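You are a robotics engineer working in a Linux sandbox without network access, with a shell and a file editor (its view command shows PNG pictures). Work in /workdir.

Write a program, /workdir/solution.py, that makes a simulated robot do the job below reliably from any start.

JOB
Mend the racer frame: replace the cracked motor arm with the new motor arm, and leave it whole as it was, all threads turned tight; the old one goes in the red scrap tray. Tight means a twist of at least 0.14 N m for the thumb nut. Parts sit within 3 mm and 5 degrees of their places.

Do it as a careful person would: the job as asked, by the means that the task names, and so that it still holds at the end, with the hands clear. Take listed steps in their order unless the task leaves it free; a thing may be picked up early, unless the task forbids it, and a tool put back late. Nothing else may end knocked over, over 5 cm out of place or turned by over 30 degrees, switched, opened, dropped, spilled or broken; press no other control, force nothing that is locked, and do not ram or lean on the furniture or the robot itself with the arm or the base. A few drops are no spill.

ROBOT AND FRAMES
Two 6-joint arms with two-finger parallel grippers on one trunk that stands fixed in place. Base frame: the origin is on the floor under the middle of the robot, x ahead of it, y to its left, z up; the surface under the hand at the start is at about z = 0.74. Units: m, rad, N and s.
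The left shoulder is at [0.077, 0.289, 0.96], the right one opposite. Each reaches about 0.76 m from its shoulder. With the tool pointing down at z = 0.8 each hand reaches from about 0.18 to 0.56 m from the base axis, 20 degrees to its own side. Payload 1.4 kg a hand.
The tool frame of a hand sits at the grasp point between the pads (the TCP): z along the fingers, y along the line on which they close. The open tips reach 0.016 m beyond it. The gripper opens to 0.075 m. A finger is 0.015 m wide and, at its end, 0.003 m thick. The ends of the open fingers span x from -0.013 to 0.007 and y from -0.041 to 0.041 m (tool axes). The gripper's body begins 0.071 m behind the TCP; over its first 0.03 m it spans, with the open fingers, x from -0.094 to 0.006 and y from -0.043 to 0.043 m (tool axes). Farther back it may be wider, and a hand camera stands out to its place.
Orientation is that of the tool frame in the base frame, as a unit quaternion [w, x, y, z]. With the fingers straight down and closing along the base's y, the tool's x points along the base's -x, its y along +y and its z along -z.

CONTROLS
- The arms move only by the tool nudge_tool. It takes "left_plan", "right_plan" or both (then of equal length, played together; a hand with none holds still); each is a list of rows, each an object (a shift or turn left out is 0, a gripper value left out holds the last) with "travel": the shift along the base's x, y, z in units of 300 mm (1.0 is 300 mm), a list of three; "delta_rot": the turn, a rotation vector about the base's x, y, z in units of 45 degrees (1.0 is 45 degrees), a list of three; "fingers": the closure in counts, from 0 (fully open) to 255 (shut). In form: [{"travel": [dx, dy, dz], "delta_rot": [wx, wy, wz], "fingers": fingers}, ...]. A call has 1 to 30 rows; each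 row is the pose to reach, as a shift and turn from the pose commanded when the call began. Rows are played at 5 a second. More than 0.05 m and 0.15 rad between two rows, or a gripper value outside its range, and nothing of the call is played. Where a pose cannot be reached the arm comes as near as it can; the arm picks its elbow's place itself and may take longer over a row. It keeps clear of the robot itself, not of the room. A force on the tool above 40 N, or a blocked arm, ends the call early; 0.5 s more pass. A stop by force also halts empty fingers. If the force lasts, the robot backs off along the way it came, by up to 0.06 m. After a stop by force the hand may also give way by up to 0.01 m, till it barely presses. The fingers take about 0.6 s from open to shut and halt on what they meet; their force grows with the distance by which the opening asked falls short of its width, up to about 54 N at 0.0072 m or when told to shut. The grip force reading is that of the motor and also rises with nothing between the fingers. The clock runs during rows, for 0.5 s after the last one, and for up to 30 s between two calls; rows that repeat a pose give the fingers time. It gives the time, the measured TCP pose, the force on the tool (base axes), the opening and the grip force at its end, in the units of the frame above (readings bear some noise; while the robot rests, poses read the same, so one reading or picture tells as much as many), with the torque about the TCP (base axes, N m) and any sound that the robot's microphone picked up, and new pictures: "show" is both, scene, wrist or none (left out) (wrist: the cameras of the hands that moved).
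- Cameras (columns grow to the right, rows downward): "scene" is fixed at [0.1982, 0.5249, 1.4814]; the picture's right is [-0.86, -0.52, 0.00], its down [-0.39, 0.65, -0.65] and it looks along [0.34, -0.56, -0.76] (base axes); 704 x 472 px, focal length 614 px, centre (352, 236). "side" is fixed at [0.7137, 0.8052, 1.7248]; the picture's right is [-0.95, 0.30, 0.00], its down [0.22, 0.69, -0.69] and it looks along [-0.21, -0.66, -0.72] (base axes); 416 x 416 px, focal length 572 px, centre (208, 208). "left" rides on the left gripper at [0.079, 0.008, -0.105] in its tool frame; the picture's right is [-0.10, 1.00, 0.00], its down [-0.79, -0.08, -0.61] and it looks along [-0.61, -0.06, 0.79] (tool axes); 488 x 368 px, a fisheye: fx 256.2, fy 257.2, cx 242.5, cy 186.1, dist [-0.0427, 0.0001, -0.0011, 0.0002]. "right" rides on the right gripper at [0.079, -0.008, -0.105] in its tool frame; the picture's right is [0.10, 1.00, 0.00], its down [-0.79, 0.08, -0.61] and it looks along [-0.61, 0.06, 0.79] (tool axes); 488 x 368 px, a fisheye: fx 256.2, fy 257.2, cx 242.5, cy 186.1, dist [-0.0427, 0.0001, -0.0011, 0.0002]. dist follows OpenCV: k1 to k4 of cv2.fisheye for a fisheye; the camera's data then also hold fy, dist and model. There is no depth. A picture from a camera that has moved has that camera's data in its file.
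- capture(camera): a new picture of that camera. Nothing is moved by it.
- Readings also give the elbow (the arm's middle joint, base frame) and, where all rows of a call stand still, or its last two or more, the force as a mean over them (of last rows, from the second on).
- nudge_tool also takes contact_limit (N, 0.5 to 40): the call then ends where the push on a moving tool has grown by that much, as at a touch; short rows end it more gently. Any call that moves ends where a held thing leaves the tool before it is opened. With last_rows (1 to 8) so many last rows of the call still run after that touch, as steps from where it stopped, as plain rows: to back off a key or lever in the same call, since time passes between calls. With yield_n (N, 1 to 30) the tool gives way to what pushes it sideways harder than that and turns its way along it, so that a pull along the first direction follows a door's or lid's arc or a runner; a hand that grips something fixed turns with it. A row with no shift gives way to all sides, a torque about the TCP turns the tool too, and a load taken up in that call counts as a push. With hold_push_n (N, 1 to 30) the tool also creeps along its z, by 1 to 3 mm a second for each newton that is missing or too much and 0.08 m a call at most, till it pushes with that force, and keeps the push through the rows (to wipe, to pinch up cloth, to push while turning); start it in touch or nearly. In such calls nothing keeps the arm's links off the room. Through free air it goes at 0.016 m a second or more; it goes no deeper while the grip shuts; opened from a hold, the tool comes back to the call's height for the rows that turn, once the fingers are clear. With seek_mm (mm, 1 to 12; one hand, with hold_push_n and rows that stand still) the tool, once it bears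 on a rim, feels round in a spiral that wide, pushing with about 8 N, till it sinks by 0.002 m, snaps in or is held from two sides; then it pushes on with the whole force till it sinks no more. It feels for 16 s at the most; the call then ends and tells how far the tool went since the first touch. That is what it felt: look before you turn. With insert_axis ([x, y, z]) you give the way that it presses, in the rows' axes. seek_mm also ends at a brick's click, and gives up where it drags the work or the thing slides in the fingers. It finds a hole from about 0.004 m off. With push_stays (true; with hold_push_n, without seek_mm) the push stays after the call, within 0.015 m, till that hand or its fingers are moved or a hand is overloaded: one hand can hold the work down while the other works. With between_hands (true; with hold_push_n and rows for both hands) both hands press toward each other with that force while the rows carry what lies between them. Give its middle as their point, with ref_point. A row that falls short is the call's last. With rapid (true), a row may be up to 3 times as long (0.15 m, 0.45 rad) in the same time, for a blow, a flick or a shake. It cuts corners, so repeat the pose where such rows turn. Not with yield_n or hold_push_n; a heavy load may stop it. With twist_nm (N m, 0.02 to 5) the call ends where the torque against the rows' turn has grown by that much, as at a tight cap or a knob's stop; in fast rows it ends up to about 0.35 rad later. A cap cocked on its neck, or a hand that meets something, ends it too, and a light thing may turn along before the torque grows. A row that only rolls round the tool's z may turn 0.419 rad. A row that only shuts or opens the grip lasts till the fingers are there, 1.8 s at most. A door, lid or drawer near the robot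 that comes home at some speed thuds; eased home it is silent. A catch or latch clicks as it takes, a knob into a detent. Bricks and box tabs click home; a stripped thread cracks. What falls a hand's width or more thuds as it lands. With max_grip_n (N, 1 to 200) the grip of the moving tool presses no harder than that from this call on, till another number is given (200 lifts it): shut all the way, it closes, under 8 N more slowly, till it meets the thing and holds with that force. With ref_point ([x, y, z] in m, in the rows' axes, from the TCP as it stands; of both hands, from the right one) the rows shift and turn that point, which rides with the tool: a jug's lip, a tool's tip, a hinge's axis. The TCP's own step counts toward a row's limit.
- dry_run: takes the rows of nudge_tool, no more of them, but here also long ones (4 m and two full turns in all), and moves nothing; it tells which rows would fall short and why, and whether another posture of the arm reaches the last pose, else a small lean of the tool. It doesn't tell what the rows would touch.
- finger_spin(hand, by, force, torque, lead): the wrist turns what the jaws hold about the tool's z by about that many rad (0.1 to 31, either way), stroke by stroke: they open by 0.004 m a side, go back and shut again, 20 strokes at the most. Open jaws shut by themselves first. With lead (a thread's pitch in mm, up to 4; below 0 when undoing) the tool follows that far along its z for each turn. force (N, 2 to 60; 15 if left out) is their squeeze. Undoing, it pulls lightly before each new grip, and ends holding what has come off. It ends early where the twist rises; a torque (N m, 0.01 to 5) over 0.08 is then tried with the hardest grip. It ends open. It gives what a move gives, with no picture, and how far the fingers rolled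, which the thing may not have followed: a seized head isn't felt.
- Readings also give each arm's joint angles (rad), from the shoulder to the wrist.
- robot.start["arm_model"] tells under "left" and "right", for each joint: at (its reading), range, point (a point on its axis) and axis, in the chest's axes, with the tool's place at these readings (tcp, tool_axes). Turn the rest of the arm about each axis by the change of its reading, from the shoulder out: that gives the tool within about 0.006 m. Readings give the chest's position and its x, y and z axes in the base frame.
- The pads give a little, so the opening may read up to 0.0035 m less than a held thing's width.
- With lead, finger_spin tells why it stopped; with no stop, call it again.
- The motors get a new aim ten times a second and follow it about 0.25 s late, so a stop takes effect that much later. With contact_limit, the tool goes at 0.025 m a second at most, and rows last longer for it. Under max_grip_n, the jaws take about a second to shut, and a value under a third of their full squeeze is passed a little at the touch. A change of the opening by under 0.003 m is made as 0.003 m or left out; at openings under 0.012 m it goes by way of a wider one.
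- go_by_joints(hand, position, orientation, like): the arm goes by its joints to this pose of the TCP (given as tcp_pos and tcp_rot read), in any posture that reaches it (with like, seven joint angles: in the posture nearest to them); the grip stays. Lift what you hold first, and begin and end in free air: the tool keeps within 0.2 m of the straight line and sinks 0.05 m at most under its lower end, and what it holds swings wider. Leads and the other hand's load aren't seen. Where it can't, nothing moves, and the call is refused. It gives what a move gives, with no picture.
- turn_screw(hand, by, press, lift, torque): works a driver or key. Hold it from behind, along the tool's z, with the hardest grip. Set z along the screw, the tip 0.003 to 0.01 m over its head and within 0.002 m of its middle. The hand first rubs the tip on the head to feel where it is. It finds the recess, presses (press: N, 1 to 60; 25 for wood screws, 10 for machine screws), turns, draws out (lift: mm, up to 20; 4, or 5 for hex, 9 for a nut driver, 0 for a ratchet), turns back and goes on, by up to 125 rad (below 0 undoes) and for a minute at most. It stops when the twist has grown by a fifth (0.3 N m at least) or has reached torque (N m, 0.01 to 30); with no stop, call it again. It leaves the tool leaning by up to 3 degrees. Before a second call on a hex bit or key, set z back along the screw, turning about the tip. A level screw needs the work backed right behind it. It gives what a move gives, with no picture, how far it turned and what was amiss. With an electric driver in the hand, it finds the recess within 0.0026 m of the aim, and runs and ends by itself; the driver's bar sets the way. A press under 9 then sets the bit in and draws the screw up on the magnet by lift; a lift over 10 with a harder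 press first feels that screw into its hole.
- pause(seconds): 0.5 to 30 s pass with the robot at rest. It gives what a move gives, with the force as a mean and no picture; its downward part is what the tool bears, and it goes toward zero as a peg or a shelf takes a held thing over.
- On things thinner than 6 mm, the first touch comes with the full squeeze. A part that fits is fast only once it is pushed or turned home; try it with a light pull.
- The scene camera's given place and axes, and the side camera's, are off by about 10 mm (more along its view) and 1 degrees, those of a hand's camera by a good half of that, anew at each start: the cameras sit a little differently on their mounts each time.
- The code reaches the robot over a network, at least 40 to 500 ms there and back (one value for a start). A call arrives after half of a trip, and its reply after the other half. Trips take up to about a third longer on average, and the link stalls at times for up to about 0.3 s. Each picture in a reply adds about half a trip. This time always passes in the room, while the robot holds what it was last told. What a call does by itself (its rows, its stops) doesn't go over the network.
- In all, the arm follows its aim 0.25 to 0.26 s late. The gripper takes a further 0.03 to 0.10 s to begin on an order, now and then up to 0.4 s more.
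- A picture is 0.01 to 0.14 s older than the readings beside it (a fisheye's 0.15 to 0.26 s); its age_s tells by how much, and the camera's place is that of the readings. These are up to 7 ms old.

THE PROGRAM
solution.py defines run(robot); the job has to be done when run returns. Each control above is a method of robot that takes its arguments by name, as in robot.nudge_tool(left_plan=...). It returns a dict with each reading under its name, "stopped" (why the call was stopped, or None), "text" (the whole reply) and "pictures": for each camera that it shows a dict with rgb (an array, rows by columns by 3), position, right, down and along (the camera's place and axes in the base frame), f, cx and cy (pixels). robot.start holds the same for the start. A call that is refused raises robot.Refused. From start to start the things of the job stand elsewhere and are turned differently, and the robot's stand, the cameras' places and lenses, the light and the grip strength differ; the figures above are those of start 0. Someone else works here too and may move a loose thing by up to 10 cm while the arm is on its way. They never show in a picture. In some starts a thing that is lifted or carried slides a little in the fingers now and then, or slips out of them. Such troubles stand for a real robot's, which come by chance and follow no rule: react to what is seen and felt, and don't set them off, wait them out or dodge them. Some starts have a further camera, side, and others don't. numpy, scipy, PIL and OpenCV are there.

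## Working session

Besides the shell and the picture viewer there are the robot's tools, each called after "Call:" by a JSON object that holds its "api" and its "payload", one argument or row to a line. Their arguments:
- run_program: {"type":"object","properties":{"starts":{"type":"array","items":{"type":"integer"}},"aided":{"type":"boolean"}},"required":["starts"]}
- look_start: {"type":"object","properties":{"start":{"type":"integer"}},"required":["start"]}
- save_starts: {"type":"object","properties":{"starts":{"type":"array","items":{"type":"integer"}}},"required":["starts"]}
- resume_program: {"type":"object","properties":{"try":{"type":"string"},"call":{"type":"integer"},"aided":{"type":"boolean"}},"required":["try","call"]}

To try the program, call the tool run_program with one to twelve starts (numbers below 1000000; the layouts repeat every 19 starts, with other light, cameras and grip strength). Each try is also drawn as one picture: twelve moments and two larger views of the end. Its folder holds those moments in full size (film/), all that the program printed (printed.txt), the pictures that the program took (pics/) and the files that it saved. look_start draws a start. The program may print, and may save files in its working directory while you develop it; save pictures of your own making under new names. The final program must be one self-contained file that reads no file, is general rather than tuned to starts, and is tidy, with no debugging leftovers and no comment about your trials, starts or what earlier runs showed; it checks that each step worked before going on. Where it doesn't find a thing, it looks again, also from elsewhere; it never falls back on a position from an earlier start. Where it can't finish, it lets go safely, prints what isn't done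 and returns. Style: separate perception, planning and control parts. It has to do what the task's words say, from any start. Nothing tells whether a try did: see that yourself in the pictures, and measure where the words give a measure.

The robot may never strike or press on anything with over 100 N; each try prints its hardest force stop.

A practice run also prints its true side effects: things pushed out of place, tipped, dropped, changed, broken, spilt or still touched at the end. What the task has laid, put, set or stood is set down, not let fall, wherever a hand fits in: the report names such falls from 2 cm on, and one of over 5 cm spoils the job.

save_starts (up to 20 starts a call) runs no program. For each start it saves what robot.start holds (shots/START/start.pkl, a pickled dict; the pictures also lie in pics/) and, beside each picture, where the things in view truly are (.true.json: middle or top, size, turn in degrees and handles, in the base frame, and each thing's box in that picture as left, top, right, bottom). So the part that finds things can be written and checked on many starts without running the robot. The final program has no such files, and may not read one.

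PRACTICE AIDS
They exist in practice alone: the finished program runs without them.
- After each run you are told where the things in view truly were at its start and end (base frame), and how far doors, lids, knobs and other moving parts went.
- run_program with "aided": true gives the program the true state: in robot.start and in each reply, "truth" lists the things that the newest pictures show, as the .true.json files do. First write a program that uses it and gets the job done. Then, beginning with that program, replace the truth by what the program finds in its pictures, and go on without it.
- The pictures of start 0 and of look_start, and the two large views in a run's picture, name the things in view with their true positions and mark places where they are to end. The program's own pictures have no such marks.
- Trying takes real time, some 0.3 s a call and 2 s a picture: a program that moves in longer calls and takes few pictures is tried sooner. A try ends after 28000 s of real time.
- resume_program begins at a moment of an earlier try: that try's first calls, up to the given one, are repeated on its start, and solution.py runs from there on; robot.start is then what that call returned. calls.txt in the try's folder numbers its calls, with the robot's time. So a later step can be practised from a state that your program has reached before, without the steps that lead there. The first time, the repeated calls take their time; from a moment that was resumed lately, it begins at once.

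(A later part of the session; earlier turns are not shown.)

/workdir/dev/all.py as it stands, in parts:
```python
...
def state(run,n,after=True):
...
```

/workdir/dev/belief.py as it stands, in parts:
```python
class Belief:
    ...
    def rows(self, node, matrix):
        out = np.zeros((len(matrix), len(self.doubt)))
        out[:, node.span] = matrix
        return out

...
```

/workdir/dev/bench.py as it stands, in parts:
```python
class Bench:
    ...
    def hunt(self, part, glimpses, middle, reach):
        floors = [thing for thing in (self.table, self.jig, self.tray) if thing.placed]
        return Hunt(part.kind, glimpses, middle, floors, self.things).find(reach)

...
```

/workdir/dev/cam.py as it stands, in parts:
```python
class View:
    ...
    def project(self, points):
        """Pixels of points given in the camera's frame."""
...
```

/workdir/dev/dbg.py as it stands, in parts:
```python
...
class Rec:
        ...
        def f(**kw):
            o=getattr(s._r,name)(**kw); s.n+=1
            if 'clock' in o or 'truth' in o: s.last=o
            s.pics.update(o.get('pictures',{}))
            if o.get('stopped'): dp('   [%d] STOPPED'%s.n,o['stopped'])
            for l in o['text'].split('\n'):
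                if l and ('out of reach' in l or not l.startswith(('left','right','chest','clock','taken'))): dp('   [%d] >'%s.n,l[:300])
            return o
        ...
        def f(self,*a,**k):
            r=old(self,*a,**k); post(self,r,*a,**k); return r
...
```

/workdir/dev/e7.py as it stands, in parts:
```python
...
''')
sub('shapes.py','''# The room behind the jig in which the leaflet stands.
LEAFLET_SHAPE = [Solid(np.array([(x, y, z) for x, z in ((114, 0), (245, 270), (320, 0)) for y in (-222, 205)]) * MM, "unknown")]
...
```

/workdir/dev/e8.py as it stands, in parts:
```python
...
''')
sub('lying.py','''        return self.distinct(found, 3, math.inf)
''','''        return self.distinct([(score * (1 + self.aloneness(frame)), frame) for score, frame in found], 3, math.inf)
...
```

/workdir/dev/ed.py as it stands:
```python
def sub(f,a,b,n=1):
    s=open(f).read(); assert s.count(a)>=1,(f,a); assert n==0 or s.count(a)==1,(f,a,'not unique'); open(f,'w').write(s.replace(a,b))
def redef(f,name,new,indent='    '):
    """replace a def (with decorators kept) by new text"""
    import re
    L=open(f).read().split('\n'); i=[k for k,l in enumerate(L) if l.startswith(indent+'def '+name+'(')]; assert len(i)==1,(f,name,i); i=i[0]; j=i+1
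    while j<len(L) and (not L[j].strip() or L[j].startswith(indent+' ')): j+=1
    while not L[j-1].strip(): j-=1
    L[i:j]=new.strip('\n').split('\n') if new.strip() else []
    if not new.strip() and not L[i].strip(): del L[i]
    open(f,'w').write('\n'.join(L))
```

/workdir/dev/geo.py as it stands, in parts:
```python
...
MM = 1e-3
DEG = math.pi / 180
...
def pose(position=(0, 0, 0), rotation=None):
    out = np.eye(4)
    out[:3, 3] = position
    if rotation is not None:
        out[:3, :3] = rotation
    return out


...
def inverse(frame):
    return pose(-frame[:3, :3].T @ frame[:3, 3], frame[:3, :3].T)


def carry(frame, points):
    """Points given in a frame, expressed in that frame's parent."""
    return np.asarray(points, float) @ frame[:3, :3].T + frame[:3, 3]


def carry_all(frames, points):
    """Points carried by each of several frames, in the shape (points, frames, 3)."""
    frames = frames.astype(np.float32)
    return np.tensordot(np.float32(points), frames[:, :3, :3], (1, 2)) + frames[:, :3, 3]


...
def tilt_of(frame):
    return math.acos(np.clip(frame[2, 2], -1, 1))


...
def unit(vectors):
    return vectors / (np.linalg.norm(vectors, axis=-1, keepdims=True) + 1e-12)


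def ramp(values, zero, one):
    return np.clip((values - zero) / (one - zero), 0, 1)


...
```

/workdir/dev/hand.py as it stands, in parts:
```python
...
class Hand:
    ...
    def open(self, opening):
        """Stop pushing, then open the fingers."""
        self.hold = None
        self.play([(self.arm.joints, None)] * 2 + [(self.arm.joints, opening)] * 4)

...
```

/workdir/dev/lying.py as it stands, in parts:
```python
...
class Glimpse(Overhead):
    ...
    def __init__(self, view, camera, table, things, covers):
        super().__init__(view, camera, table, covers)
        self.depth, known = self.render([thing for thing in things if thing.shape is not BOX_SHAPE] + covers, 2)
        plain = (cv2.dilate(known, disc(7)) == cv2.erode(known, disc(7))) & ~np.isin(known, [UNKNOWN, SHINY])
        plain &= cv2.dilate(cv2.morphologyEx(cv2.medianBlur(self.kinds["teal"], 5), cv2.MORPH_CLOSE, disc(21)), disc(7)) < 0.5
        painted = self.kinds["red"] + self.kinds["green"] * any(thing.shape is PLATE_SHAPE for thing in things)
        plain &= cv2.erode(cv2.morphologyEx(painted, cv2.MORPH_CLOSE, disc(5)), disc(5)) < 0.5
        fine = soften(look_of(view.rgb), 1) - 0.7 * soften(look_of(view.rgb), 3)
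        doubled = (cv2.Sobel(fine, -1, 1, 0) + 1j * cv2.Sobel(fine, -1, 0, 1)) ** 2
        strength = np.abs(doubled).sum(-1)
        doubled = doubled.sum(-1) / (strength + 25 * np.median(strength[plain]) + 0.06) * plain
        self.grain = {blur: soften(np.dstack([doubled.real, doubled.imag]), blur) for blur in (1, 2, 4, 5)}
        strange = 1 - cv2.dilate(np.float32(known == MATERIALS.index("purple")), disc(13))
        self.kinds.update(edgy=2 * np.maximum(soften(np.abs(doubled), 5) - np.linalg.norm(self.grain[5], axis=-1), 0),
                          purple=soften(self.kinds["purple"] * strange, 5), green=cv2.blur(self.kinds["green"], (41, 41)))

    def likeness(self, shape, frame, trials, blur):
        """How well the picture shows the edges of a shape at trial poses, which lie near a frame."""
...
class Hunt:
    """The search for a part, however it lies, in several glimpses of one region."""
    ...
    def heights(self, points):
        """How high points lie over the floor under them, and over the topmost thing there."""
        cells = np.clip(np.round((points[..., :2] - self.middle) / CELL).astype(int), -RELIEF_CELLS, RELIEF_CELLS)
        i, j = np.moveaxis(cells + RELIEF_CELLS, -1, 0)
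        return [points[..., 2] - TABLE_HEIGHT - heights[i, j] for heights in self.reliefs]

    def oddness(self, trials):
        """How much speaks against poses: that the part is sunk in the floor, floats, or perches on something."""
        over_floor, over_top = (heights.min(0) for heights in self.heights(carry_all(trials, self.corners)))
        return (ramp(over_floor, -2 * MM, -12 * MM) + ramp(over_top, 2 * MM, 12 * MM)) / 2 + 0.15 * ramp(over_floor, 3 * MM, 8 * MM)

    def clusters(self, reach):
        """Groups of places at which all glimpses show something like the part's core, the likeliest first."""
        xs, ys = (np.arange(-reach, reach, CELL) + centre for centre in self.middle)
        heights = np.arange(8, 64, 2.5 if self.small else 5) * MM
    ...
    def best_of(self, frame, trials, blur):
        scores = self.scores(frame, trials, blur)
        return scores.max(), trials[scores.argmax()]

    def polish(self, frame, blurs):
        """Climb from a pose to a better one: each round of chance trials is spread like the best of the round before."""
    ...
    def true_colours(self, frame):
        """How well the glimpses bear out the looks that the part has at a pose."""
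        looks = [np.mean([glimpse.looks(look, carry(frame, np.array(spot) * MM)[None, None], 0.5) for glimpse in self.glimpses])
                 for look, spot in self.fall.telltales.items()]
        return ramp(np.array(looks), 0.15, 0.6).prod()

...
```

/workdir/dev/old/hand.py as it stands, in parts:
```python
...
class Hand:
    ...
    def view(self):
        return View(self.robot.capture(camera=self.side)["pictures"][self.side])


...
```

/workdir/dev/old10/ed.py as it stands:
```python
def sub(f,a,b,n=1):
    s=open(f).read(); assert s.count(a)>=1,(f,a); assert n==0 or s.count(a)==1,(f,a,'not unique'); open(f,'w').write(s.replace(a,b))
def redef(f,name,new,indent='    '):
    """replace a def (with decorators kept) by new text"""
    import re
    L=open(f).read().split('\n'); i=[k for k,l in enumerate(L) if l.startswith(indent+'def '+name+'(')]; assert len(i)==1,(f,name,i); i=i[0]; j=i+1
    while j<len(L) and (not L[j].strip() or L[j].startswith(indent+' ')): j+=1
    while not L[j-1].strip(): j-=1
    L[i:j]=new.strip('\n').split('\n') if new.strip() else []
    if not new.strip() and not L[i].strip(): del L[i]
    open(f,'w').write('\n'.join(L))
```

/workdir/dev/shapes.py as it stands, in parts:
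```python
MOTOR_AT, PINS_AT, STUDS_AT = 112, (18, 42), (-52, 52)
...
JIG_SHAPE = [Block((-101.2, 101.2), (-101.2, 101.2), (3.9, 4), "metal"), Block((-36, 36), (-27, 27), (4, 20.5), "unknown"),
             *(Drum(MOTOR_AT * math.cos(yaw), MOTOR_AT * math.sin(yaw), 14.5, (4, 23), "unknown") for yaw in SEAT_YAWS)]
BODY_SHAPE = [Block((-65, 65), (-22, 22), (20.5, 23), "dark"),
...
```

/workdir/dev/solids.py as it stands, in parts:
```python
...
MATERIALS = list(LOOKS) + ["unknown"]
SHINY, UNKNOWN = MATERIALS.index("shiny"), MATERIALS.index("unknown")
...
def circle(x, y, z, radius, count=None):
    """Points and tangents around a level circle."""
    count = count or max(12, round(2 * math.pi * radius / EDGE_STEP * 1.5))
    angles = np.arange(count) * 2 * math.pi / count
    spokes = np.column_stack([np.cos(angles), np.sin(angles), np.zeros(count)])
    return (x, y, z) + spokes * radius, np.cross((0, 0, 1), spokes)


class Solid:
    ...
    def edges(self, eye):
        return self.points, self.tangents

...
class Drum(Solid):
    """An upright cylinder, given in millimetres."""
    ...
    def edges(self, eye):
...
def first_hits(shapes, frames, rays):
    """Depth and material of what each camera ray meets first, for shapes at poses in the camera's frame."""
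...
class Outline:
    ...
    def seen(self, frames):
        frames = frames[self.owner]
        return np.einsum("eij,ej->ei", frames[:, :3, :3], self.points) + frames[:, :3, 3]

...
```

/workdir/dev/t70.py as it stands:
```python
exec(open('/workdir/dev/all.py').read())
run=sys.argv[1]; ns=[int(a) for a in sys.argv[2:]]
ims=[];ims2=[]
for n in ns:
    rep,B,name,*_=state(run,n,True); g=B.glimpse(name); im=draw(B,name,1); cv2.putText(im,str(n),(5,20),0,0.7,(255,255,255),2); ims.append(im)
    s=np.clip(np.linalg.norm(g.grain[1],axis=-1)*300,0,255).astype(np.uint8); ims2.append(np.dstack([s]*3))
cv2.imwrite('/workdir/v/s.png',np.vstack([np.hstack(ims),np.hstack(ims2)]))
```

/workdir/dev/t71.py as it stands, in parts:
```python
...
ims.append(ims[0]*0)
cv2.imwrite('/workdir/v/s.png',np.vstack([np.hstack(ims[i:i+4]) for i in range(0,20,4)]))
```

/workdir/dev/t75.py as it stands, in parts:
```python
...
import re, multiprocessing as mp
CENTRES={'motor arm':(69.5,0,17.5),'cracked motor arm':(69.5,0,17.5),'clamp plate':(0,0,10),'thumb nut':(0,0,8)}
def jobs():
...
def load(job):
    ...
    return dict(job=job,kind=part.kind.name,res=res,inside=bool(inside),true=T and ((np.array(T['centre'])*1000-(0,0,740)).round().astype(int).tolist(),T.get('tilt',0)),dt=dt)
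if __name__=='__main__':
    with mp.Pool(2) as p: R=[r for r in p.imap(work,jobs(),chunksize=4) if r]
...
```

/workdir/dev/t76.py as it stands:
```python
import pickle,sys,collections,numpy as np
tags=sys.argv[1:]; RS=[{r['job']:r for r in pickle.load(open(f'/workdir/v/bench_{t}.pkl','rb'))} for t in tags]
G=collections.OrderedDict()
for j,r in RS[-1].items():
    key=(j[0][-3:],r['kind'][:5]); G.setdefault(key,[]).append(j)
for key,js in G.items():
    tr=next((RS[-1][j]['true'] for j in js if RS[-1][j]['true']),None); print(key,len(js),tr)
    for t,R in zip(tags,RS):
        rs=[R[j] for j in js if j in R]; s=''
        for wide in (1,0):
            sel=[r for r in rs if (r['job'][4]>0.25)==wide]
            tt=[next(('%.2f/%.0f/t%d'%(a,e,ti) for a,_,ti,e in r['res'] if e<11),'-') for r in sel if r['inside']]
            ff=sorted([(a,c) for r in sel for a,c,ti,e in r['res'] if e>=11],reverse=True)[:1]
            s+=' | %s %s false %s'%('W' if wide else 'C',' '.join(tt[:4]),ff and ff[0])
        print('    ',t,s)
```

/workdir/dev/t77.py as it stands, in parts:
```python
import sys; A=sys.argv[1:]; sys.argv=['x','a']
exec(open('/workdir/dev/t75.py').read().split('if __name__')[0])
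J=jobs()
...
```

```bash
cd /workdir/dev; export OMP_NUM_THREADS=1 OPENBLAS_NUM_THREADS=1; cat > t78.py <<'EOF'
import sys; A=sys.argv[1:]; sys.argv=['x','a']
exec(open('/workdir/dev/t75.py').read().split('if __name__')[0])
J=jobs(); rows=[]
for a in A:
    s,n=a.split(':'); j=[j for j in J if j[0].endswith(s) and j[1]==int(n)][0]
    B,G,part,TT=load(j); spot=np.array([j[2],j[3],750])*MM
    T=[t for t in TT if t['name']=='thumb nut']; T=min(T,key=lambda t:np.linalg.norm(t['centre']-spot)); print(T)
    h=Hunt(part.kind,G,spot,[t for t in (B.table,B.jig,B.tray) if t.placed],B.things)
    c=np.array(T['centre']); sh=np.array([pose(c+np.array(d)*MM) for d in itertools.product((-4,-2,0,2,4),(-4,-2,0,2,4),(-2,0,2))])
    F=[]
    for yaw in range(0,360,15):
        po=pose(rotation=Rotation.from_euler('xyz',(T.get('tilt',0),0,yaw),degrees=True).as_matrix())@pose((0,0,-0.008)); F.append(h.best_of(pose(c)@po,sh@po,2))
    F.sort(key=lambda p:-p[0]); sc,f=h.polish(F[0][1],(1,)*4); print(a,'at truth %.2f -> %.2f'%(F[0][0],sc),carry(f,h.core)/MM-(0,0,740),tilt_of(f)/DEG,'odd',h.oddness(f[None]))
    r=B.hunt(part,G,spot,0.11 if j[4]>0.25 else 0.025); print('found',r[0][0],carry(r[0][1],h.core)/MM-(0,0,740),tilt_of(r[0][1])/DEG,'odd',h.oddness(r[0][1][None]))
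    ims=[]
    for g in G:
        p=g.view.project(carry(g.back,c)[None])[0].round().astype(int); S=6; x0,y0=max(p[0]-36,0),max(p[1]-30,0)
        def crop(im): return cv2.resize(im[y0:y0+60,x0:x0+72],None,fx=S,fy=S,interpolation=cv2.INTER_CUBIC)
        im=crop(g.view.rgb[:,:,::-1].astype(np.uint8)).copy(); e=crop(np.dstack([np.clip(np.linalg.norm(g.grain[1],axis=-1)*300,0,255).astype(np.uint8)]*3)).copy()
        for fr,col in ((f,(0,255,255)),(r[0][1],(0,0,255))):
            near=g.back@fr; pts=np.vstack([s.edges(inverse(near)[:3,3])[0] for s in part.kind.fall.shape]); seen=carry(near,pts)
            ok=first_hits([part.kind.fall.shape],[near],unit(seen))[0]>np.linalg.norm(seen,axis=1)-0.7*MM
            for q in g.view.project(seen[ok]):
                for I in (im,e): cv2.circle(I,tuple(((q-(x0,y0)+.5)*S).astype(int).tolist()),1,col,-1)
        ims.append(np.vstack([im,e]))
    rows.append(np.hstack(ims))
cv2.imwrite('/workdir/v/s.png',np.vstack(rows))
EOF
python3 t78.py 153:99 148:243
```

```text
{'name': 'thumb nut', 'centre': [0.508, 0.153, 0.786], 'size': [0.022, 0.022, 0.016], 'yaw': 154.0, 'tilt': 120, 'foot_top_z': [0.77, 0.801]}
153:99 at truth 0.11 -> 0.22 [508.2 152.4  45.1] 122.67424383721612 odd [0.1]
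found 0.1455599502059811 [507.8 147.8  34.3] 27.21057325120525 odd [0.]
{'name': 'thumb nut', 'centre': [0.452, 0.133, 0.786], 'size': [0.022, 0.022, 0.016], 'yaw': 112.0, 'tilt': 125, 'foot_top_z': [0.769, 0.803]}
148:243 at truth 0.15 -> 0.28 [456.7 134.3  46.6] 130.4798164974373 odd [0.1]
found 0.27190456207246727 [460.8 138.7  35.9] 134.5305817896571 odd [0.]
```

View /workdir/v/s.png

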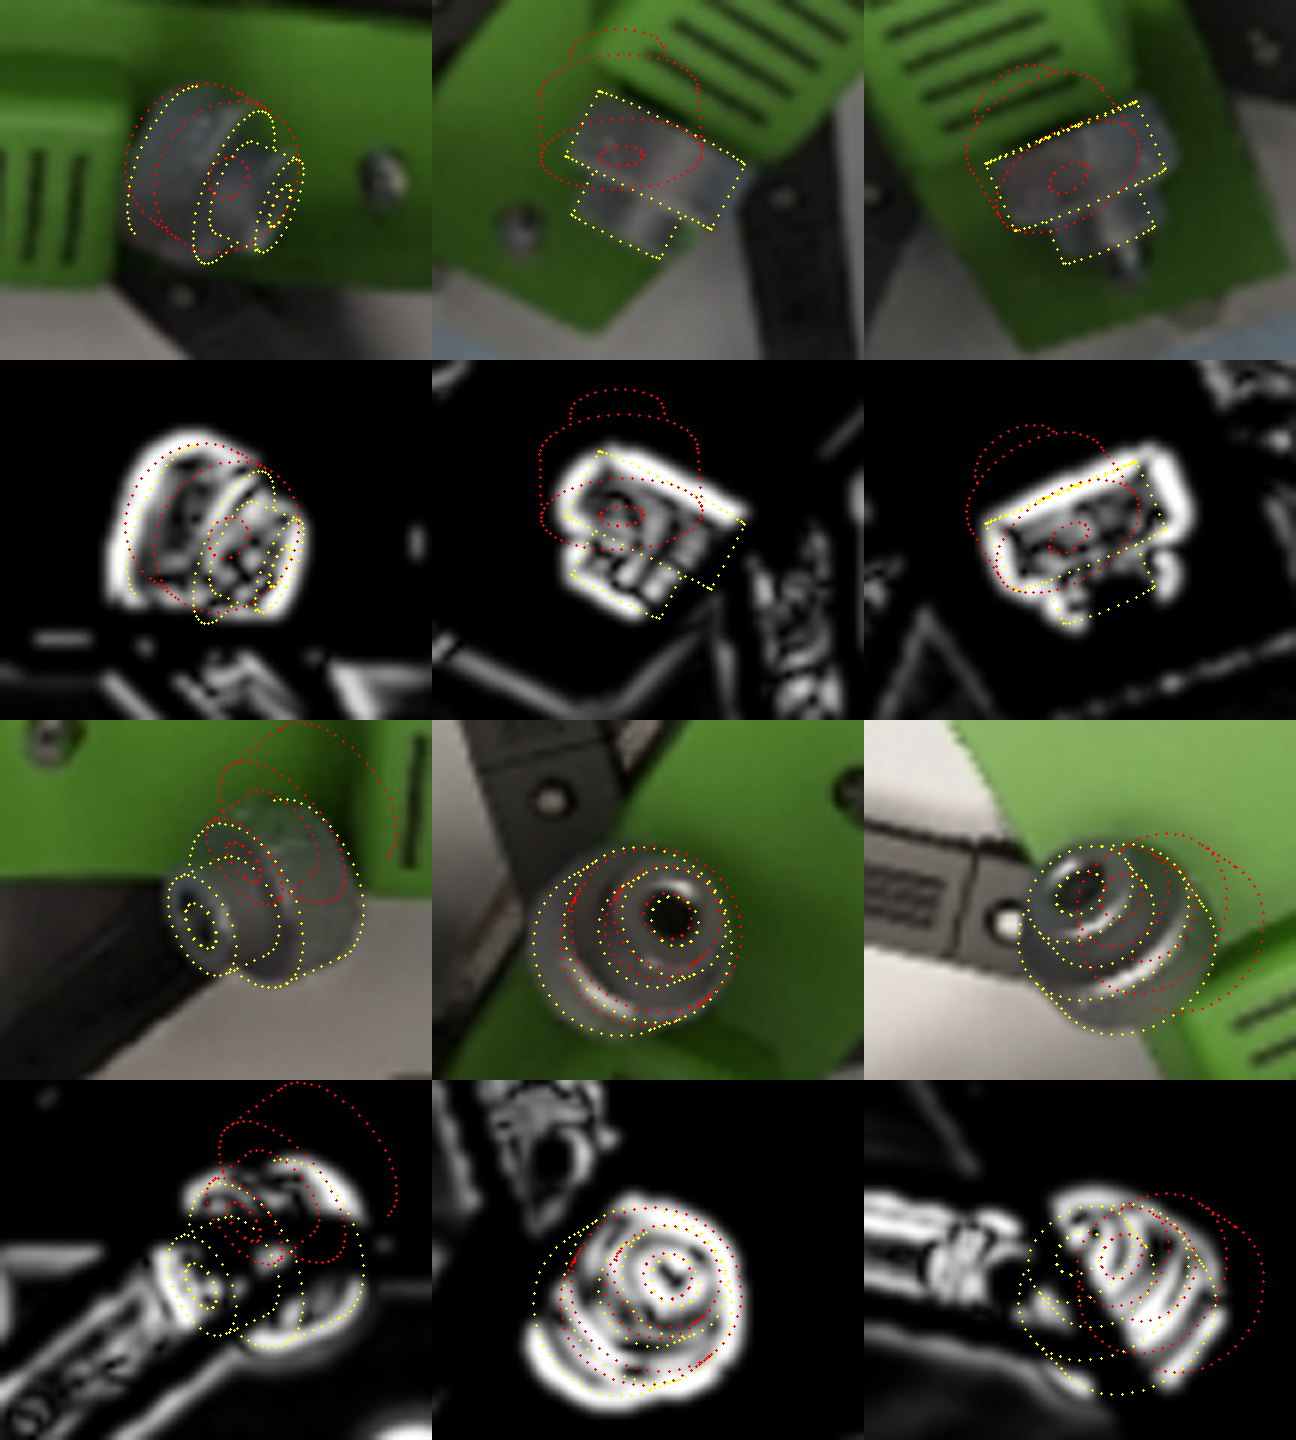

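```bash
cd /workdir/dev; export OMP_NUM_THREADS=1 OPENBLAS_NUM_THREADS=1; cat > t79.py <<'EOF'
exec(open('/workdir/dev/all.py').read())
ims=[]
for run,n in (('025_start145',99),('025_start153',97),('025_start144',67),('025_start147',141)):
    rep,B,name,*_=state(run,n,True); v=B.views[name]
    g=np.arange(-110,110,0.5)*MM; P=np.stack(np.meshgrid(g,-g,0.006),-1)[:,:,0]
    px=v.project(carry(inverse(B.cameras[name].world)@B.jig.world,P)).astype(np.float32)
    im=cv2.remap(v.rgb[:,:,::-1].astype(np.uint8),px,None,cv2.INTER_CUBIC).copy()
    for x,y in ((0,85),(0,-85),(85,0),(-85,0)): cv2.circle(im,(220+2*x,220-2*y),14,(0,255,255),1)
    ims.append(im)
cv2.imwrite('/workdir/v/s.png',np.vstack([np.hstack(ims[:2]),np.hstack(ims[2:])]))
EOF
python3 t79.py
```

```text
(no output)
```

View /workdir/v/s.png

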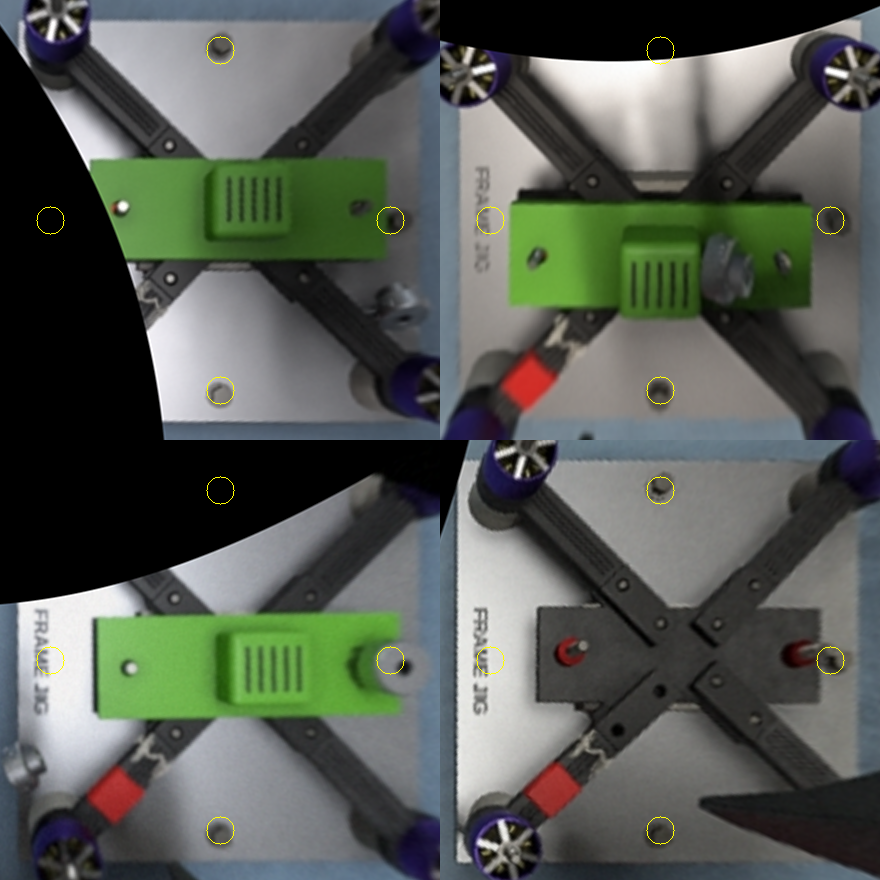

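```bash
cd /workdir/dev; export OMP_NUM_THREADS=1 OPENBLAS_NUM_THREADS=1; python3 - <<'EOF'
from ed import *
sub('shapes.py','''             *(Drum(MOTOR_AT * math.cos(yaw)''','''             *(Drum(x, y, 4, (4, 7), "unknown") for x, y in ((0, 85), (0, -85), (85, 0))),
             *(Drum(MOTOR_AT * math.cos(yaw)''')
redef('lying.py','oddness','''
    def oddness(self, trials):
        """How much speaks against poses: that the part is sunk into something, floats, or perches on something."""
        over_floor, over_top = (heights.min(0) for heights in self.heights(carry_all(trials, self.corners)))
        core_over_top = self.heights(carry_all(trials, [self.core]))[1][0]
        sunk = ramp(over_floor, -2 * MM, -12 * MM) + ramp(core_over_top, 0.7 * self.core[2], -3 * MM)
        return (sunk + ramp(over_top, 2 * MM, 12 * MM)) / 2 + 0.05 * ramp(over_floor, 3 * MM, 8 * MM)
''')
EOF
python3 t77.py 144:50 144:67 144:84 145:100 148:240 148:243 153:96 153:99 147:141; cat ../v/base.log; ls ../v/bench*
```

```text
144:50 0.28 [(0.14, [437, 52, 13], 35, 5.3), (0.07, [436, 112, 14], 107, 60.7)] ([434, 52, 17], 94) 7s
144:67 0.2 [(0.19, [437, 50, 16], 92, 4.3)] ([434, 52, 17], 94) 4s
144:84 0.2 [(0.21, [412, 358, 13], 96, 307.5), (0.17, [404, 348, 15], 117, 297.3), (0.05, [420, 343, 9], 2, 291.0)] ([434, 52, 17], 94) 3s
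145:100 0.28 [(0.23, [566, 61, 15], 56, 4.6), (0.12, [430, 146, 19], 105, 156.8)] ([561, 59, 16], 54) 7s
148:240 0.28 [(0.3, [457, 134, 46], 131, 4.3), (0.15, [386, 163, 16], 99, 79.4), (0.14, [406, 152, 12], 86, 60.7)] ([452, 133, 46], 125) 6s
148:243 0.2 [(0.38, [457, 134, 47], 130, 4.3)] ([452, 133, 46], 125) 2s
153:96 0.28 [(0.3, [508, 153, 45], 120, 0.8), (0.13, [424, 198, 19], 104, 98.5)] ([508, 153, 46], 120) 5s
153:99 0.2 [(0.35, [508, 152, 45], 122, 1.5), (0.0, [497, 151, 39], 55, 14.8)] ([508, 153, 46], 120) 2s
147:141 0.2 [(0.39, [405, 114, 40], 4, 10.5), (0.0, [404, 137, 62], 117, 14.7)] ([425, 145, 44], 4) 16sls: cannot access '../v/bench*': No such file or directory
```

```bash
cd /workdir/dev; export OMP_NUM_THREADS=1 OPENBLAS_NUM_THREADS=1; python3 - <<'EOF'
from ed import *
sub('lying.py','''~np.isin(known, [UNKNOWN, SHINY])''','''~np.isin(known, [UNKNOWN, SHINY, MATERIALS.index("dark")])''')
EOF
python3 t77.py 144:50 144:67 144:84 145:100 148:240 148:243 153:96 153:99 147:141; python3 t70.py 025_start144 82 83 84
```

```text
144:50 0.28 [(0.16, [433, 108, 13], 65, 56.5), (0.13, [437, 52, 16], 62, 3.9)] ([434, 52, 17], 94) 6s
144:67 0.2 [(0.2, [437, 51, 16], 93, 4.1)] ([434, 52, 17], 94) 4s
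144:84 0.2 [] ([434, 52, 17], 94) 0s
145:100 0.28 [(0.23, [565, 60, 15], 57, 3.8)] ([561, 59, 16], 54) 6s
148:240 0.28 [(0.3, [457, 134, 46], 131, 4.4), (0.15, [386, 164, 16], 98, 79.7), (0.14, [406, 153, 12], 86, 60.7)] ([452, 133, 46], 125) 7s
148:243 0.2 [(0.34, [457, 134, 47], 129, 4.4)] ([452, 133, 46], 125) 3s
153:96 0.28 [(0.31, [507, 154, 45], 121, 0.7)] ([508, 153, 46], 120) 6s
153:99 0.2 [(0.34, [508, 153, 45], 122, 1.5), (0.0, [497, 152, 39], 55, 14.7)] ([508, 153, 46], 120) 4s
147:141 0.2 [(0.33, [405, 114, 40], 3, 10.4), (0.0, [408, 125, 55], 101, 16.1)] ([425, 145, 44], 4) 20s
```

View /workdir/v/s.png

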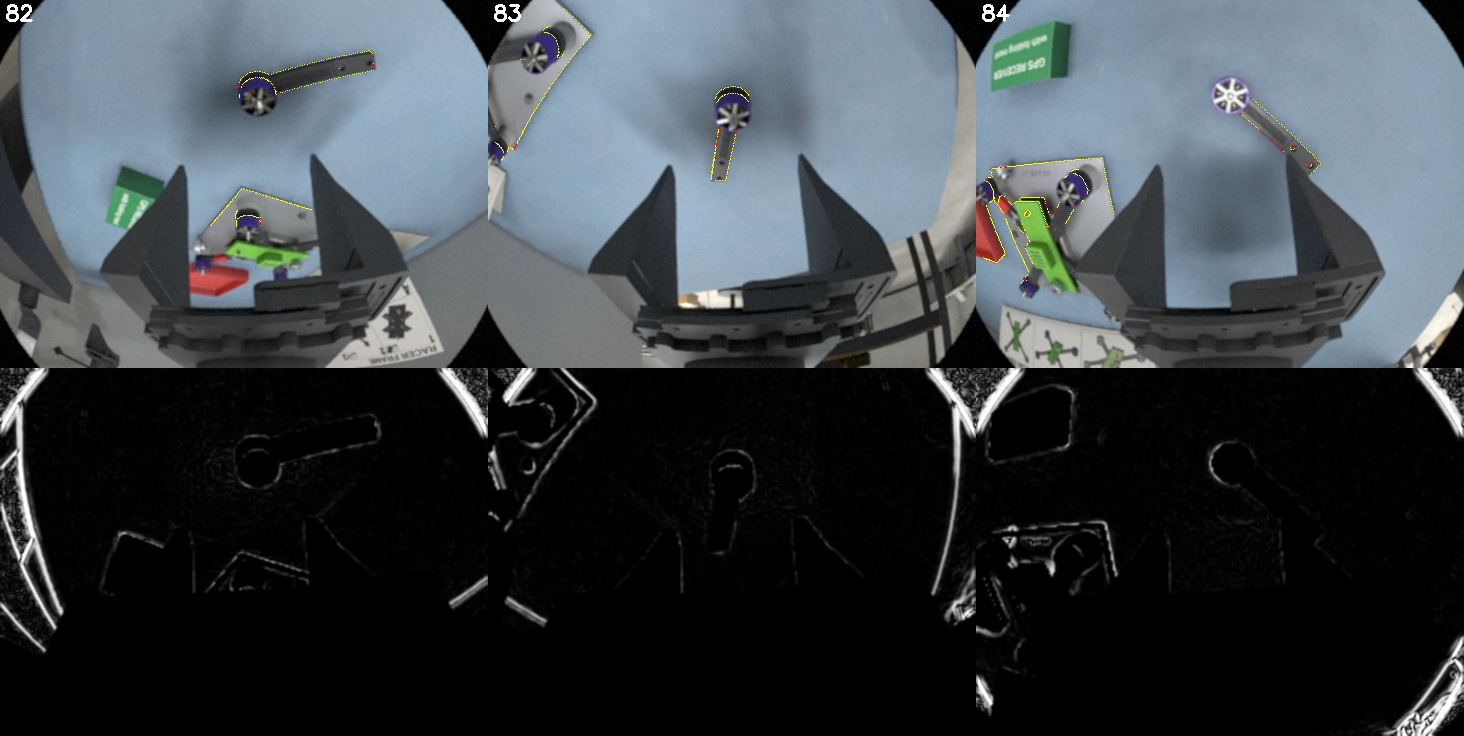

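```bash
cd /workdir/dev; export OMP_NUM_THREADS=1 OPENBLAS_NUM_THREADS=1; while pgrep -f "t75.py base" >/dev/null; do sleep 5; done; cat ../v/base.log; python3 t75.py new1; python3 t76.py base new1 > ../v/cmp.txt
```

```text
Still running in the background as job /tmp/bash_jobs.1000/1c5bea7848e3 (pid 11908).
```

```bash
cat /tmp/bash_jobs.1000/1c5bea7848e3/stderr | tail -5; cat /workdir/v/cmp.txt | cut -c1-210
```

```text
('138', 'motor') 10 ([497, 287, 17], 0)
     base  | W 0.75/0/t5 - 0.53/4/t89 0.55/5/t91 false (0.46, [536, 36, 19]) | C 0.80/1/t3 0.57/4/t90 0.60/4/t91 0.60/4/t91 false (0.51, [535, 36, 20])
     new1  | W 0.74/1/t4 - 0.51/5/t89 0.53/5/t90 false (0.44, [537, 36, 19]) | C 0.77/1/t2 0.56/4/t90 0.58/4/t91 0.59/4/t91 false (0.5, [536, 37, 20])
('138', 'thumb') 4 ([521, 312, 8], 0)
     base  | W 0.38/3/t2 1.01/3/t3 false [] | C 0.38/3/t13 0.73/3/t6 false []
     new1  | W 0.37/3/t2 0.99/4/t3 false [] | C 0.37/3/t13 0.74/3/t5 false []
('139', 'thumb') 24 ([515, 169, 14], 0)
     base  | W - - - - false (0.26, [463, 97, 35]) | C 0.54/8/t3 false (0.3, [478, 85, 58])
     new1  | W 0.28/10/t3 0.20/10/t13 - 0.20/10/t7 false (0.21, [138, 180, 10]) | C 0.52/7/t3 false (0.21, [109, 61, 9])
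('139', 'motor') 2 ([306, 263, 17], 0)
     base  | W - false (0.97, [286, 306, 16]) | C - false (0.99, [285, 307, 18])
     new1  | W - false (0.96, [286, 306, 17]) | C - false (0.98, [285, 307, 17])
('140', 'motor') 10 ([492, 152, 26], 92)
     base  | W - - - - false (1.06, [384, 184, 15]) | C - - - - false (0.97, [384, 184, 16])
     new1  | W - - - - false (1.06, [384, 184, 15]) | C - - - - false (1.0, [384, 183, 16])
('140', 'thumb') 2 ([422, 127, 8], 0)
     base  | W - false (0.43, [437, 125, 8]) | C - false (0.43, [436, 126, 7])
     new1  | W - false (0.44, [437, 125, 8]) | C - false (0.43, [436, 126, 8])
('141', 'thumb') 24 ([528, 216, 8], 0)
     base  | W - 1.35/8/t177 0.53/3/t47 0.63/4/t57 false (1.08, [539, 219, 8]) | C - 1.14/8/t178 0.56/3/t49 0.36/3/t52 false (0.94, [540, 219, 9])
     new1  | W - 1.37/9/t177 0.53/3/t45 0.64/4/t57 false (0.97, [542, 222, 8]) | C - 1.05/9/t175 0.53/4/t50 0.32/5/t66 false (0.73, [541, 221, 13])
('141', 'motor') 2 ([404, 160, 17], 0)
     base  | W 0.96/9/t4 false (0.39, [394, 140, 49]) | C 0.99/9/t1 false []
     new1  | W 0.94/9/t4 false [] | C 0.99/10/t2 false (0.41, [367, 140, 26])
('142', 'motor') 2 ([328, 158, 34], 18)
     base  | W 0.75/8/t18 false (0.46, [361, 128, 12]) | C 0.71/9/t18 false []
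     new1  | W 0.76/7/t17 false (0.47, [360, 128, 13]) | C 0.71/8/t18 false []
('142', 'thumb') 22 ([529, 315, 8], 0)
     base  | W - - - - false (1.14, [592, 346, 8]) | C - - false (1.01, [592, 345, 8])
     new1  | W - - - - false (1.14, [591, 345, 8]) | C - - false (1.03, [591, 346, 9])
('143', 'thumb') 4 ([408, 213, 8], 0)
     base  | W - 0.40/8/t5 false (1.26, [417, 222, 8]) | C - 0.45/9/t5 false (1.08, [418, 222, 9])
     new1  | W - 0.40/9/t5 false (1.12, [416, 221, 9]) | C - 0.46/9/t5 false (0.88, [419, 222, 9])
('143', 'motor') 4 ([470, 131, 26], 92)
     base  | W - - false (1.01, [503, 274, 17]) | C - - false (1.03, [503, 274, 16])
     new1  | W - - false (1.02, [503, 274, 17]) | C - - false (1.03, [503, 274, 17])
('144', 'thumb') 22 ([434, 52, 17], 94)
     base  | W 0.15/6/t34 - 0.18/5/t5 0.13/6/t76 false (0.32, [449, 393, 9]) | C 0.20/5/t95 false (0.33, [385, 318, 9])
     new1  | W 0.13/4/t62 0.14/9/t92 0.18/4/t172 0.12/7/t91 false (0.16, [433, 108, 13]) | C 0.20/4/t93 false (0.08, [453, -135, 13])
('145', 'thumb') 22 ([561, 59, 16], 54)
     base  | W - - - false (0.56, [223, 355, 10]) | C  false (0.43, [308, 351, 10])
     new1  | W 0.23/4/t57 0.16/9/t120 0.08/5/t136 false (0.49, [223, 356, 10]) | C  false (0.28, [306, 351, 10])
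('146', 'clamp') 4 ([522, 114, 46], 20)
     base  | W - 1.15/9/t0 false (0.55, [290, 244, 4]) | C - 1.05/9/t0 false (0.62, [534, 110, 39])
     new1  | W - 1.10/9/t0 false (0.53, [290, 245, 4]) | C - 1.00/10/t0 false (0.24, [536, 114, 36])
('146', 'thumb') 2 ([505, 261, 8], 0)
     base  | W - false (1.17, [517, 262, 8]) | C - false (1.14, [518, 262, 8])
     new1  | W - false (1.17, [517, 263, 8]) | C - false (1.13, [518, 262, 8])
('147', 'crack') 22 ([425, 145, 44], 4)
     base  | W 0.36/10/t4 0.38/11/t3 - false (0.36, [437, 44, 27]) | C 0.41/11/t4 0.43/10/t5 0.41/10/t5 false (0.45, [435, 436, 17])
     new1  | W 0.29/10/t3 0.32/11/t1 - false (0.23, [438, 53, 18]) | C 0.33/10/t3 0.34/10/t4 0.33/10/t4 false (0.0, [456, 439, 36])
('147', 'thumb') 2 ([378, 358, 8], 0)
     base  | W - false (1.26, [391, 362, 8]) | C - false (1.08, [391, 361, 9])
     new1  | W - false (1.28, [391, 361, 8]) | C - false (1.1, [391, 361, 9])
('148', 'motor') 2 ([510, 336, 17], 0)
     base  | W 1.02/7/t2 false [] | C 1.00/6/t0 false []
     new1  | W 1.01/7/t2 false [] | C 1.01/6/t1 false []
('148', 'thumb') 22 ([452, 133, 46], 125)
     base  | W - - false (0.27, [428, -13, 35]) | C - false (0.29, [457, -13, 33])
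     new1  | W 0.30/4/t131 0.30/4/t124 false (0.19, [381, 164, 12]) | C 0.34/4/t129 false (0.17, [448, 16, 12])
('149', 'clamp') 4 ([296, -67, 10], 0)
     base  | W 1.06/10/t1 1.13/10/t0 false (0.5, [316, -88, 4]) | C 0.93/9/t2 0.96/10/t2 false []
     new1  | W 1.07/10/t1 1.13/10/t0 false (0.5, [316, -88, 4]) | C 0.93/10/t2 1.02/9/t2 false []
('150', 'crack') 2 ([519, -124, 21], 0)
     base  | W - false (0.42, [525, -171, 21]) | C 1.04/8/t1 false []
     new1  | W - false (0.29, [526, -170, 25]) | C 0.52/8/t1 false []
('150', 'motor') 4 ([454, 80, 23], 92)
     base  | W 0.52/6/t94 0.98/8/t2 false (0.47, [535, 279, 12]) | C 0.53/6/t91 0.90/8/t2 false (0.24, [425, 82, 35])
     new1  | W - 1.00/7/t2 false (0.48, [534, 279, 12]) | C 0.51/5/t91 0.91/8/t0 false []
('151', 'clamp') 2 ([459, 281, 10], 0)
     base  | W 1.18/9/t1 false (0.5, [498, 288, 3]) | C 1.15/9/t0 false (0.51, [495, 287, 5])
     new1  | W 1.18/10/t1 false (0.5, [498, 288, 4]) | C 1.14/10/t0 false (0.51, [495, 288, 5])
('151', 'thumb') 2 ([414, 212, 8], 0)
     base  | W 1.30/10/t10 false [] | C 1.20/10/t13 false []
     new1  | W 1.32/9/t10 false [] | C 1.20/9/t11 false []
('152', 'thumb') 2 ([360, -10, 8], 0)
     base  | W 1.16/2/t3 false [] | C 1.10/2/t9 false []
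     new1  | W 1.19/2/t12 false [] | C 0.97/2/t19 false []
('152', 'motor') 2 ([459, 260, 17], 0)
     base  | W 0.99/7/t1 false (0.44, [445, 222, 12]) | C 0.92/7/t1 false (0.41, [467, 258, 17])
     new1  | W 1.00/7/t1 false (0.39, [444, 221, 11]) | C 0.94/7/t1 false []
('153', 'thumb') 22 ([508, 153, 46], 120)
     base  | W - - - - false (0.33, [523, -58, 18]) | C - - - false (0.32, [496, 151, 34])
     new1  | W 0.31/1/t121 0.15/6/t18 0.27/1/t125 0.30/2/t125 false (0.18, [385, 151, 15]) | C 0.34/2/t122 0.37/0/t123 0.36/1/t123 false (0.11, [379, 130, 12])
('154', 'clamp') 4 ([527, 162, 46], 22)
     base  | W 0.51/4/t26 0.54/6/t26 false [] | C 0.54/4/t26 0.63/6/t25 false (0.29, [492, 158, 35])
     new1  | W 0.16/1/t33 0.21/7/t14 false (0.1, [473, 165, 28]) | C 0.17/4/t29 0.23/3/t34 false []
('154', 'thumb') 2 ([533, 303, 8], 0)
     base  | W 1.13/2/t7 false [] | C 0.92/2/t7 false []
     new1  | W 1.15/2/t9 false [] | C 0.92/2/t6 false []
('155', 'crack') 5 ([468, -83, 21], 0)
     base  | W - 1.03/5/t1 0.98/7/t1 false (0.4, [483, -119, 55]) | C - 1.03/7/t2 false (0.65, [471, -128, 23])
     new1  | W - 0.68/6/t2 0.68/7/t5 false [] | C - 0.55/7/t2 false (0.34, [474, -128, 19])
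('155', 'thumb') 2 ([323, 73, 8], 0)
     base  | W 1.25/6/t10 false [] | C 0.88/6/t3 false []
     new1  | W 1.26/5/t9 false [] | C 0.87/5/t3 false []
```

```bash
cd /workdir/dev; export OMP_NUM_THREADS=1 OPENBLAS_NUM_THREADS=1; cat > t80.py <<'EOF'
import sys; A=sys.argv[1:]; sys.argv=['x','a']
exec(open('/workdir/dev/t75.py').read().split('if __name__')[0])
J=jobs(); rows=[]
for a in A:
    s,n=a.split(':'); j=[j for j in J if j[0].endswith(s)][int(n)]
    B,G,part,TT=load(j); spot=np.array([j[2],j[3],750])*MM
    h=Hunt(part.kind,G,spot,[t for t in (B.table,B.jig,B.tray) if t.placed],B.things)
    r=B.hunt(part,G,spot,0.11 if j[4]>0.25 else 0.025); f=r[0][1]; c=carry(f,h.core)
    print(j,part.kind.name,'found %.2f'%r[0][0],c/MM-(0,0,740),tilt_of(f)/DEG,'odd %.2f'%h.oddness(f[None])[0],'col %.2f'%h.true_colours(f),['%.2f'%g.likeness(h.fall.shape,f,f[None],1)[0] for g in G],h.heights(c[None])[1]/MM)
    ims=[]
    for g in G:
        p=g.view.project(carry(g.back,c)[None])[0].round().astype(int); S=2; x0,y0=np.clip(p[0]-108,0,488-216),np.clip(p[1]-90,0,368-180)
        def crop(im): return cv2.resize(im[y0:y0+180,x0:x0+216],None,fx=S,fy=S,interpolation=cv2.INTER_CUBIC)
        im=crop(g.view.rgb[:,:,::-1].astype(np.uint8)).copy(); e=crop(np.dstack([np.clip(np.linalg.norm(g.grain[1],axis=-1)*300,0,255).astype(np.uint8)]*3)).copy()
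        near=g.back@f; pts=np.vstack([s.edges(inverse(near)[:3,3])[0] for s in part.kind.fall.shape]); seen=carry(near,pts)
        ok=first_hits([part.kind.fall.shape],[near],unit(seen))[0]>np.linalg.norm(seen,axis=1)-0.7*MM
        for q in g.view.project(seen[ok]):
            for I in (im,e): cv2.circle(I,tuple(((q-(x0,y0)+.5)*S).astype(int).tolist()),0,(0,255,255),-1)
        ims.append(np.vstack([im,e]))
    rows.append(np.hstack(ims))
cv2.imwrite('/workdir/v/s.png',np.vstack(rows))
EOF
python3 t80.py 154:1 150:1
```

```text
('025_start154', 124, 525.0, 157.0, 0.2) clamp plate found 0.17 [523.4 157.8  40.3] 29.250473697571802 odd 0.00 col 1.00 ['0.31', '0.11', '0.10'] [17.3]
('025_start150', 171, 526.0, -171.0, 0.2) cracked motor arm found 0.52 [ 526.4 -170.7   21.3] 1.4322961595541044 odd 0.00 col 1.00 ['0.74', '0.37', '0.47'] [17.8]
```

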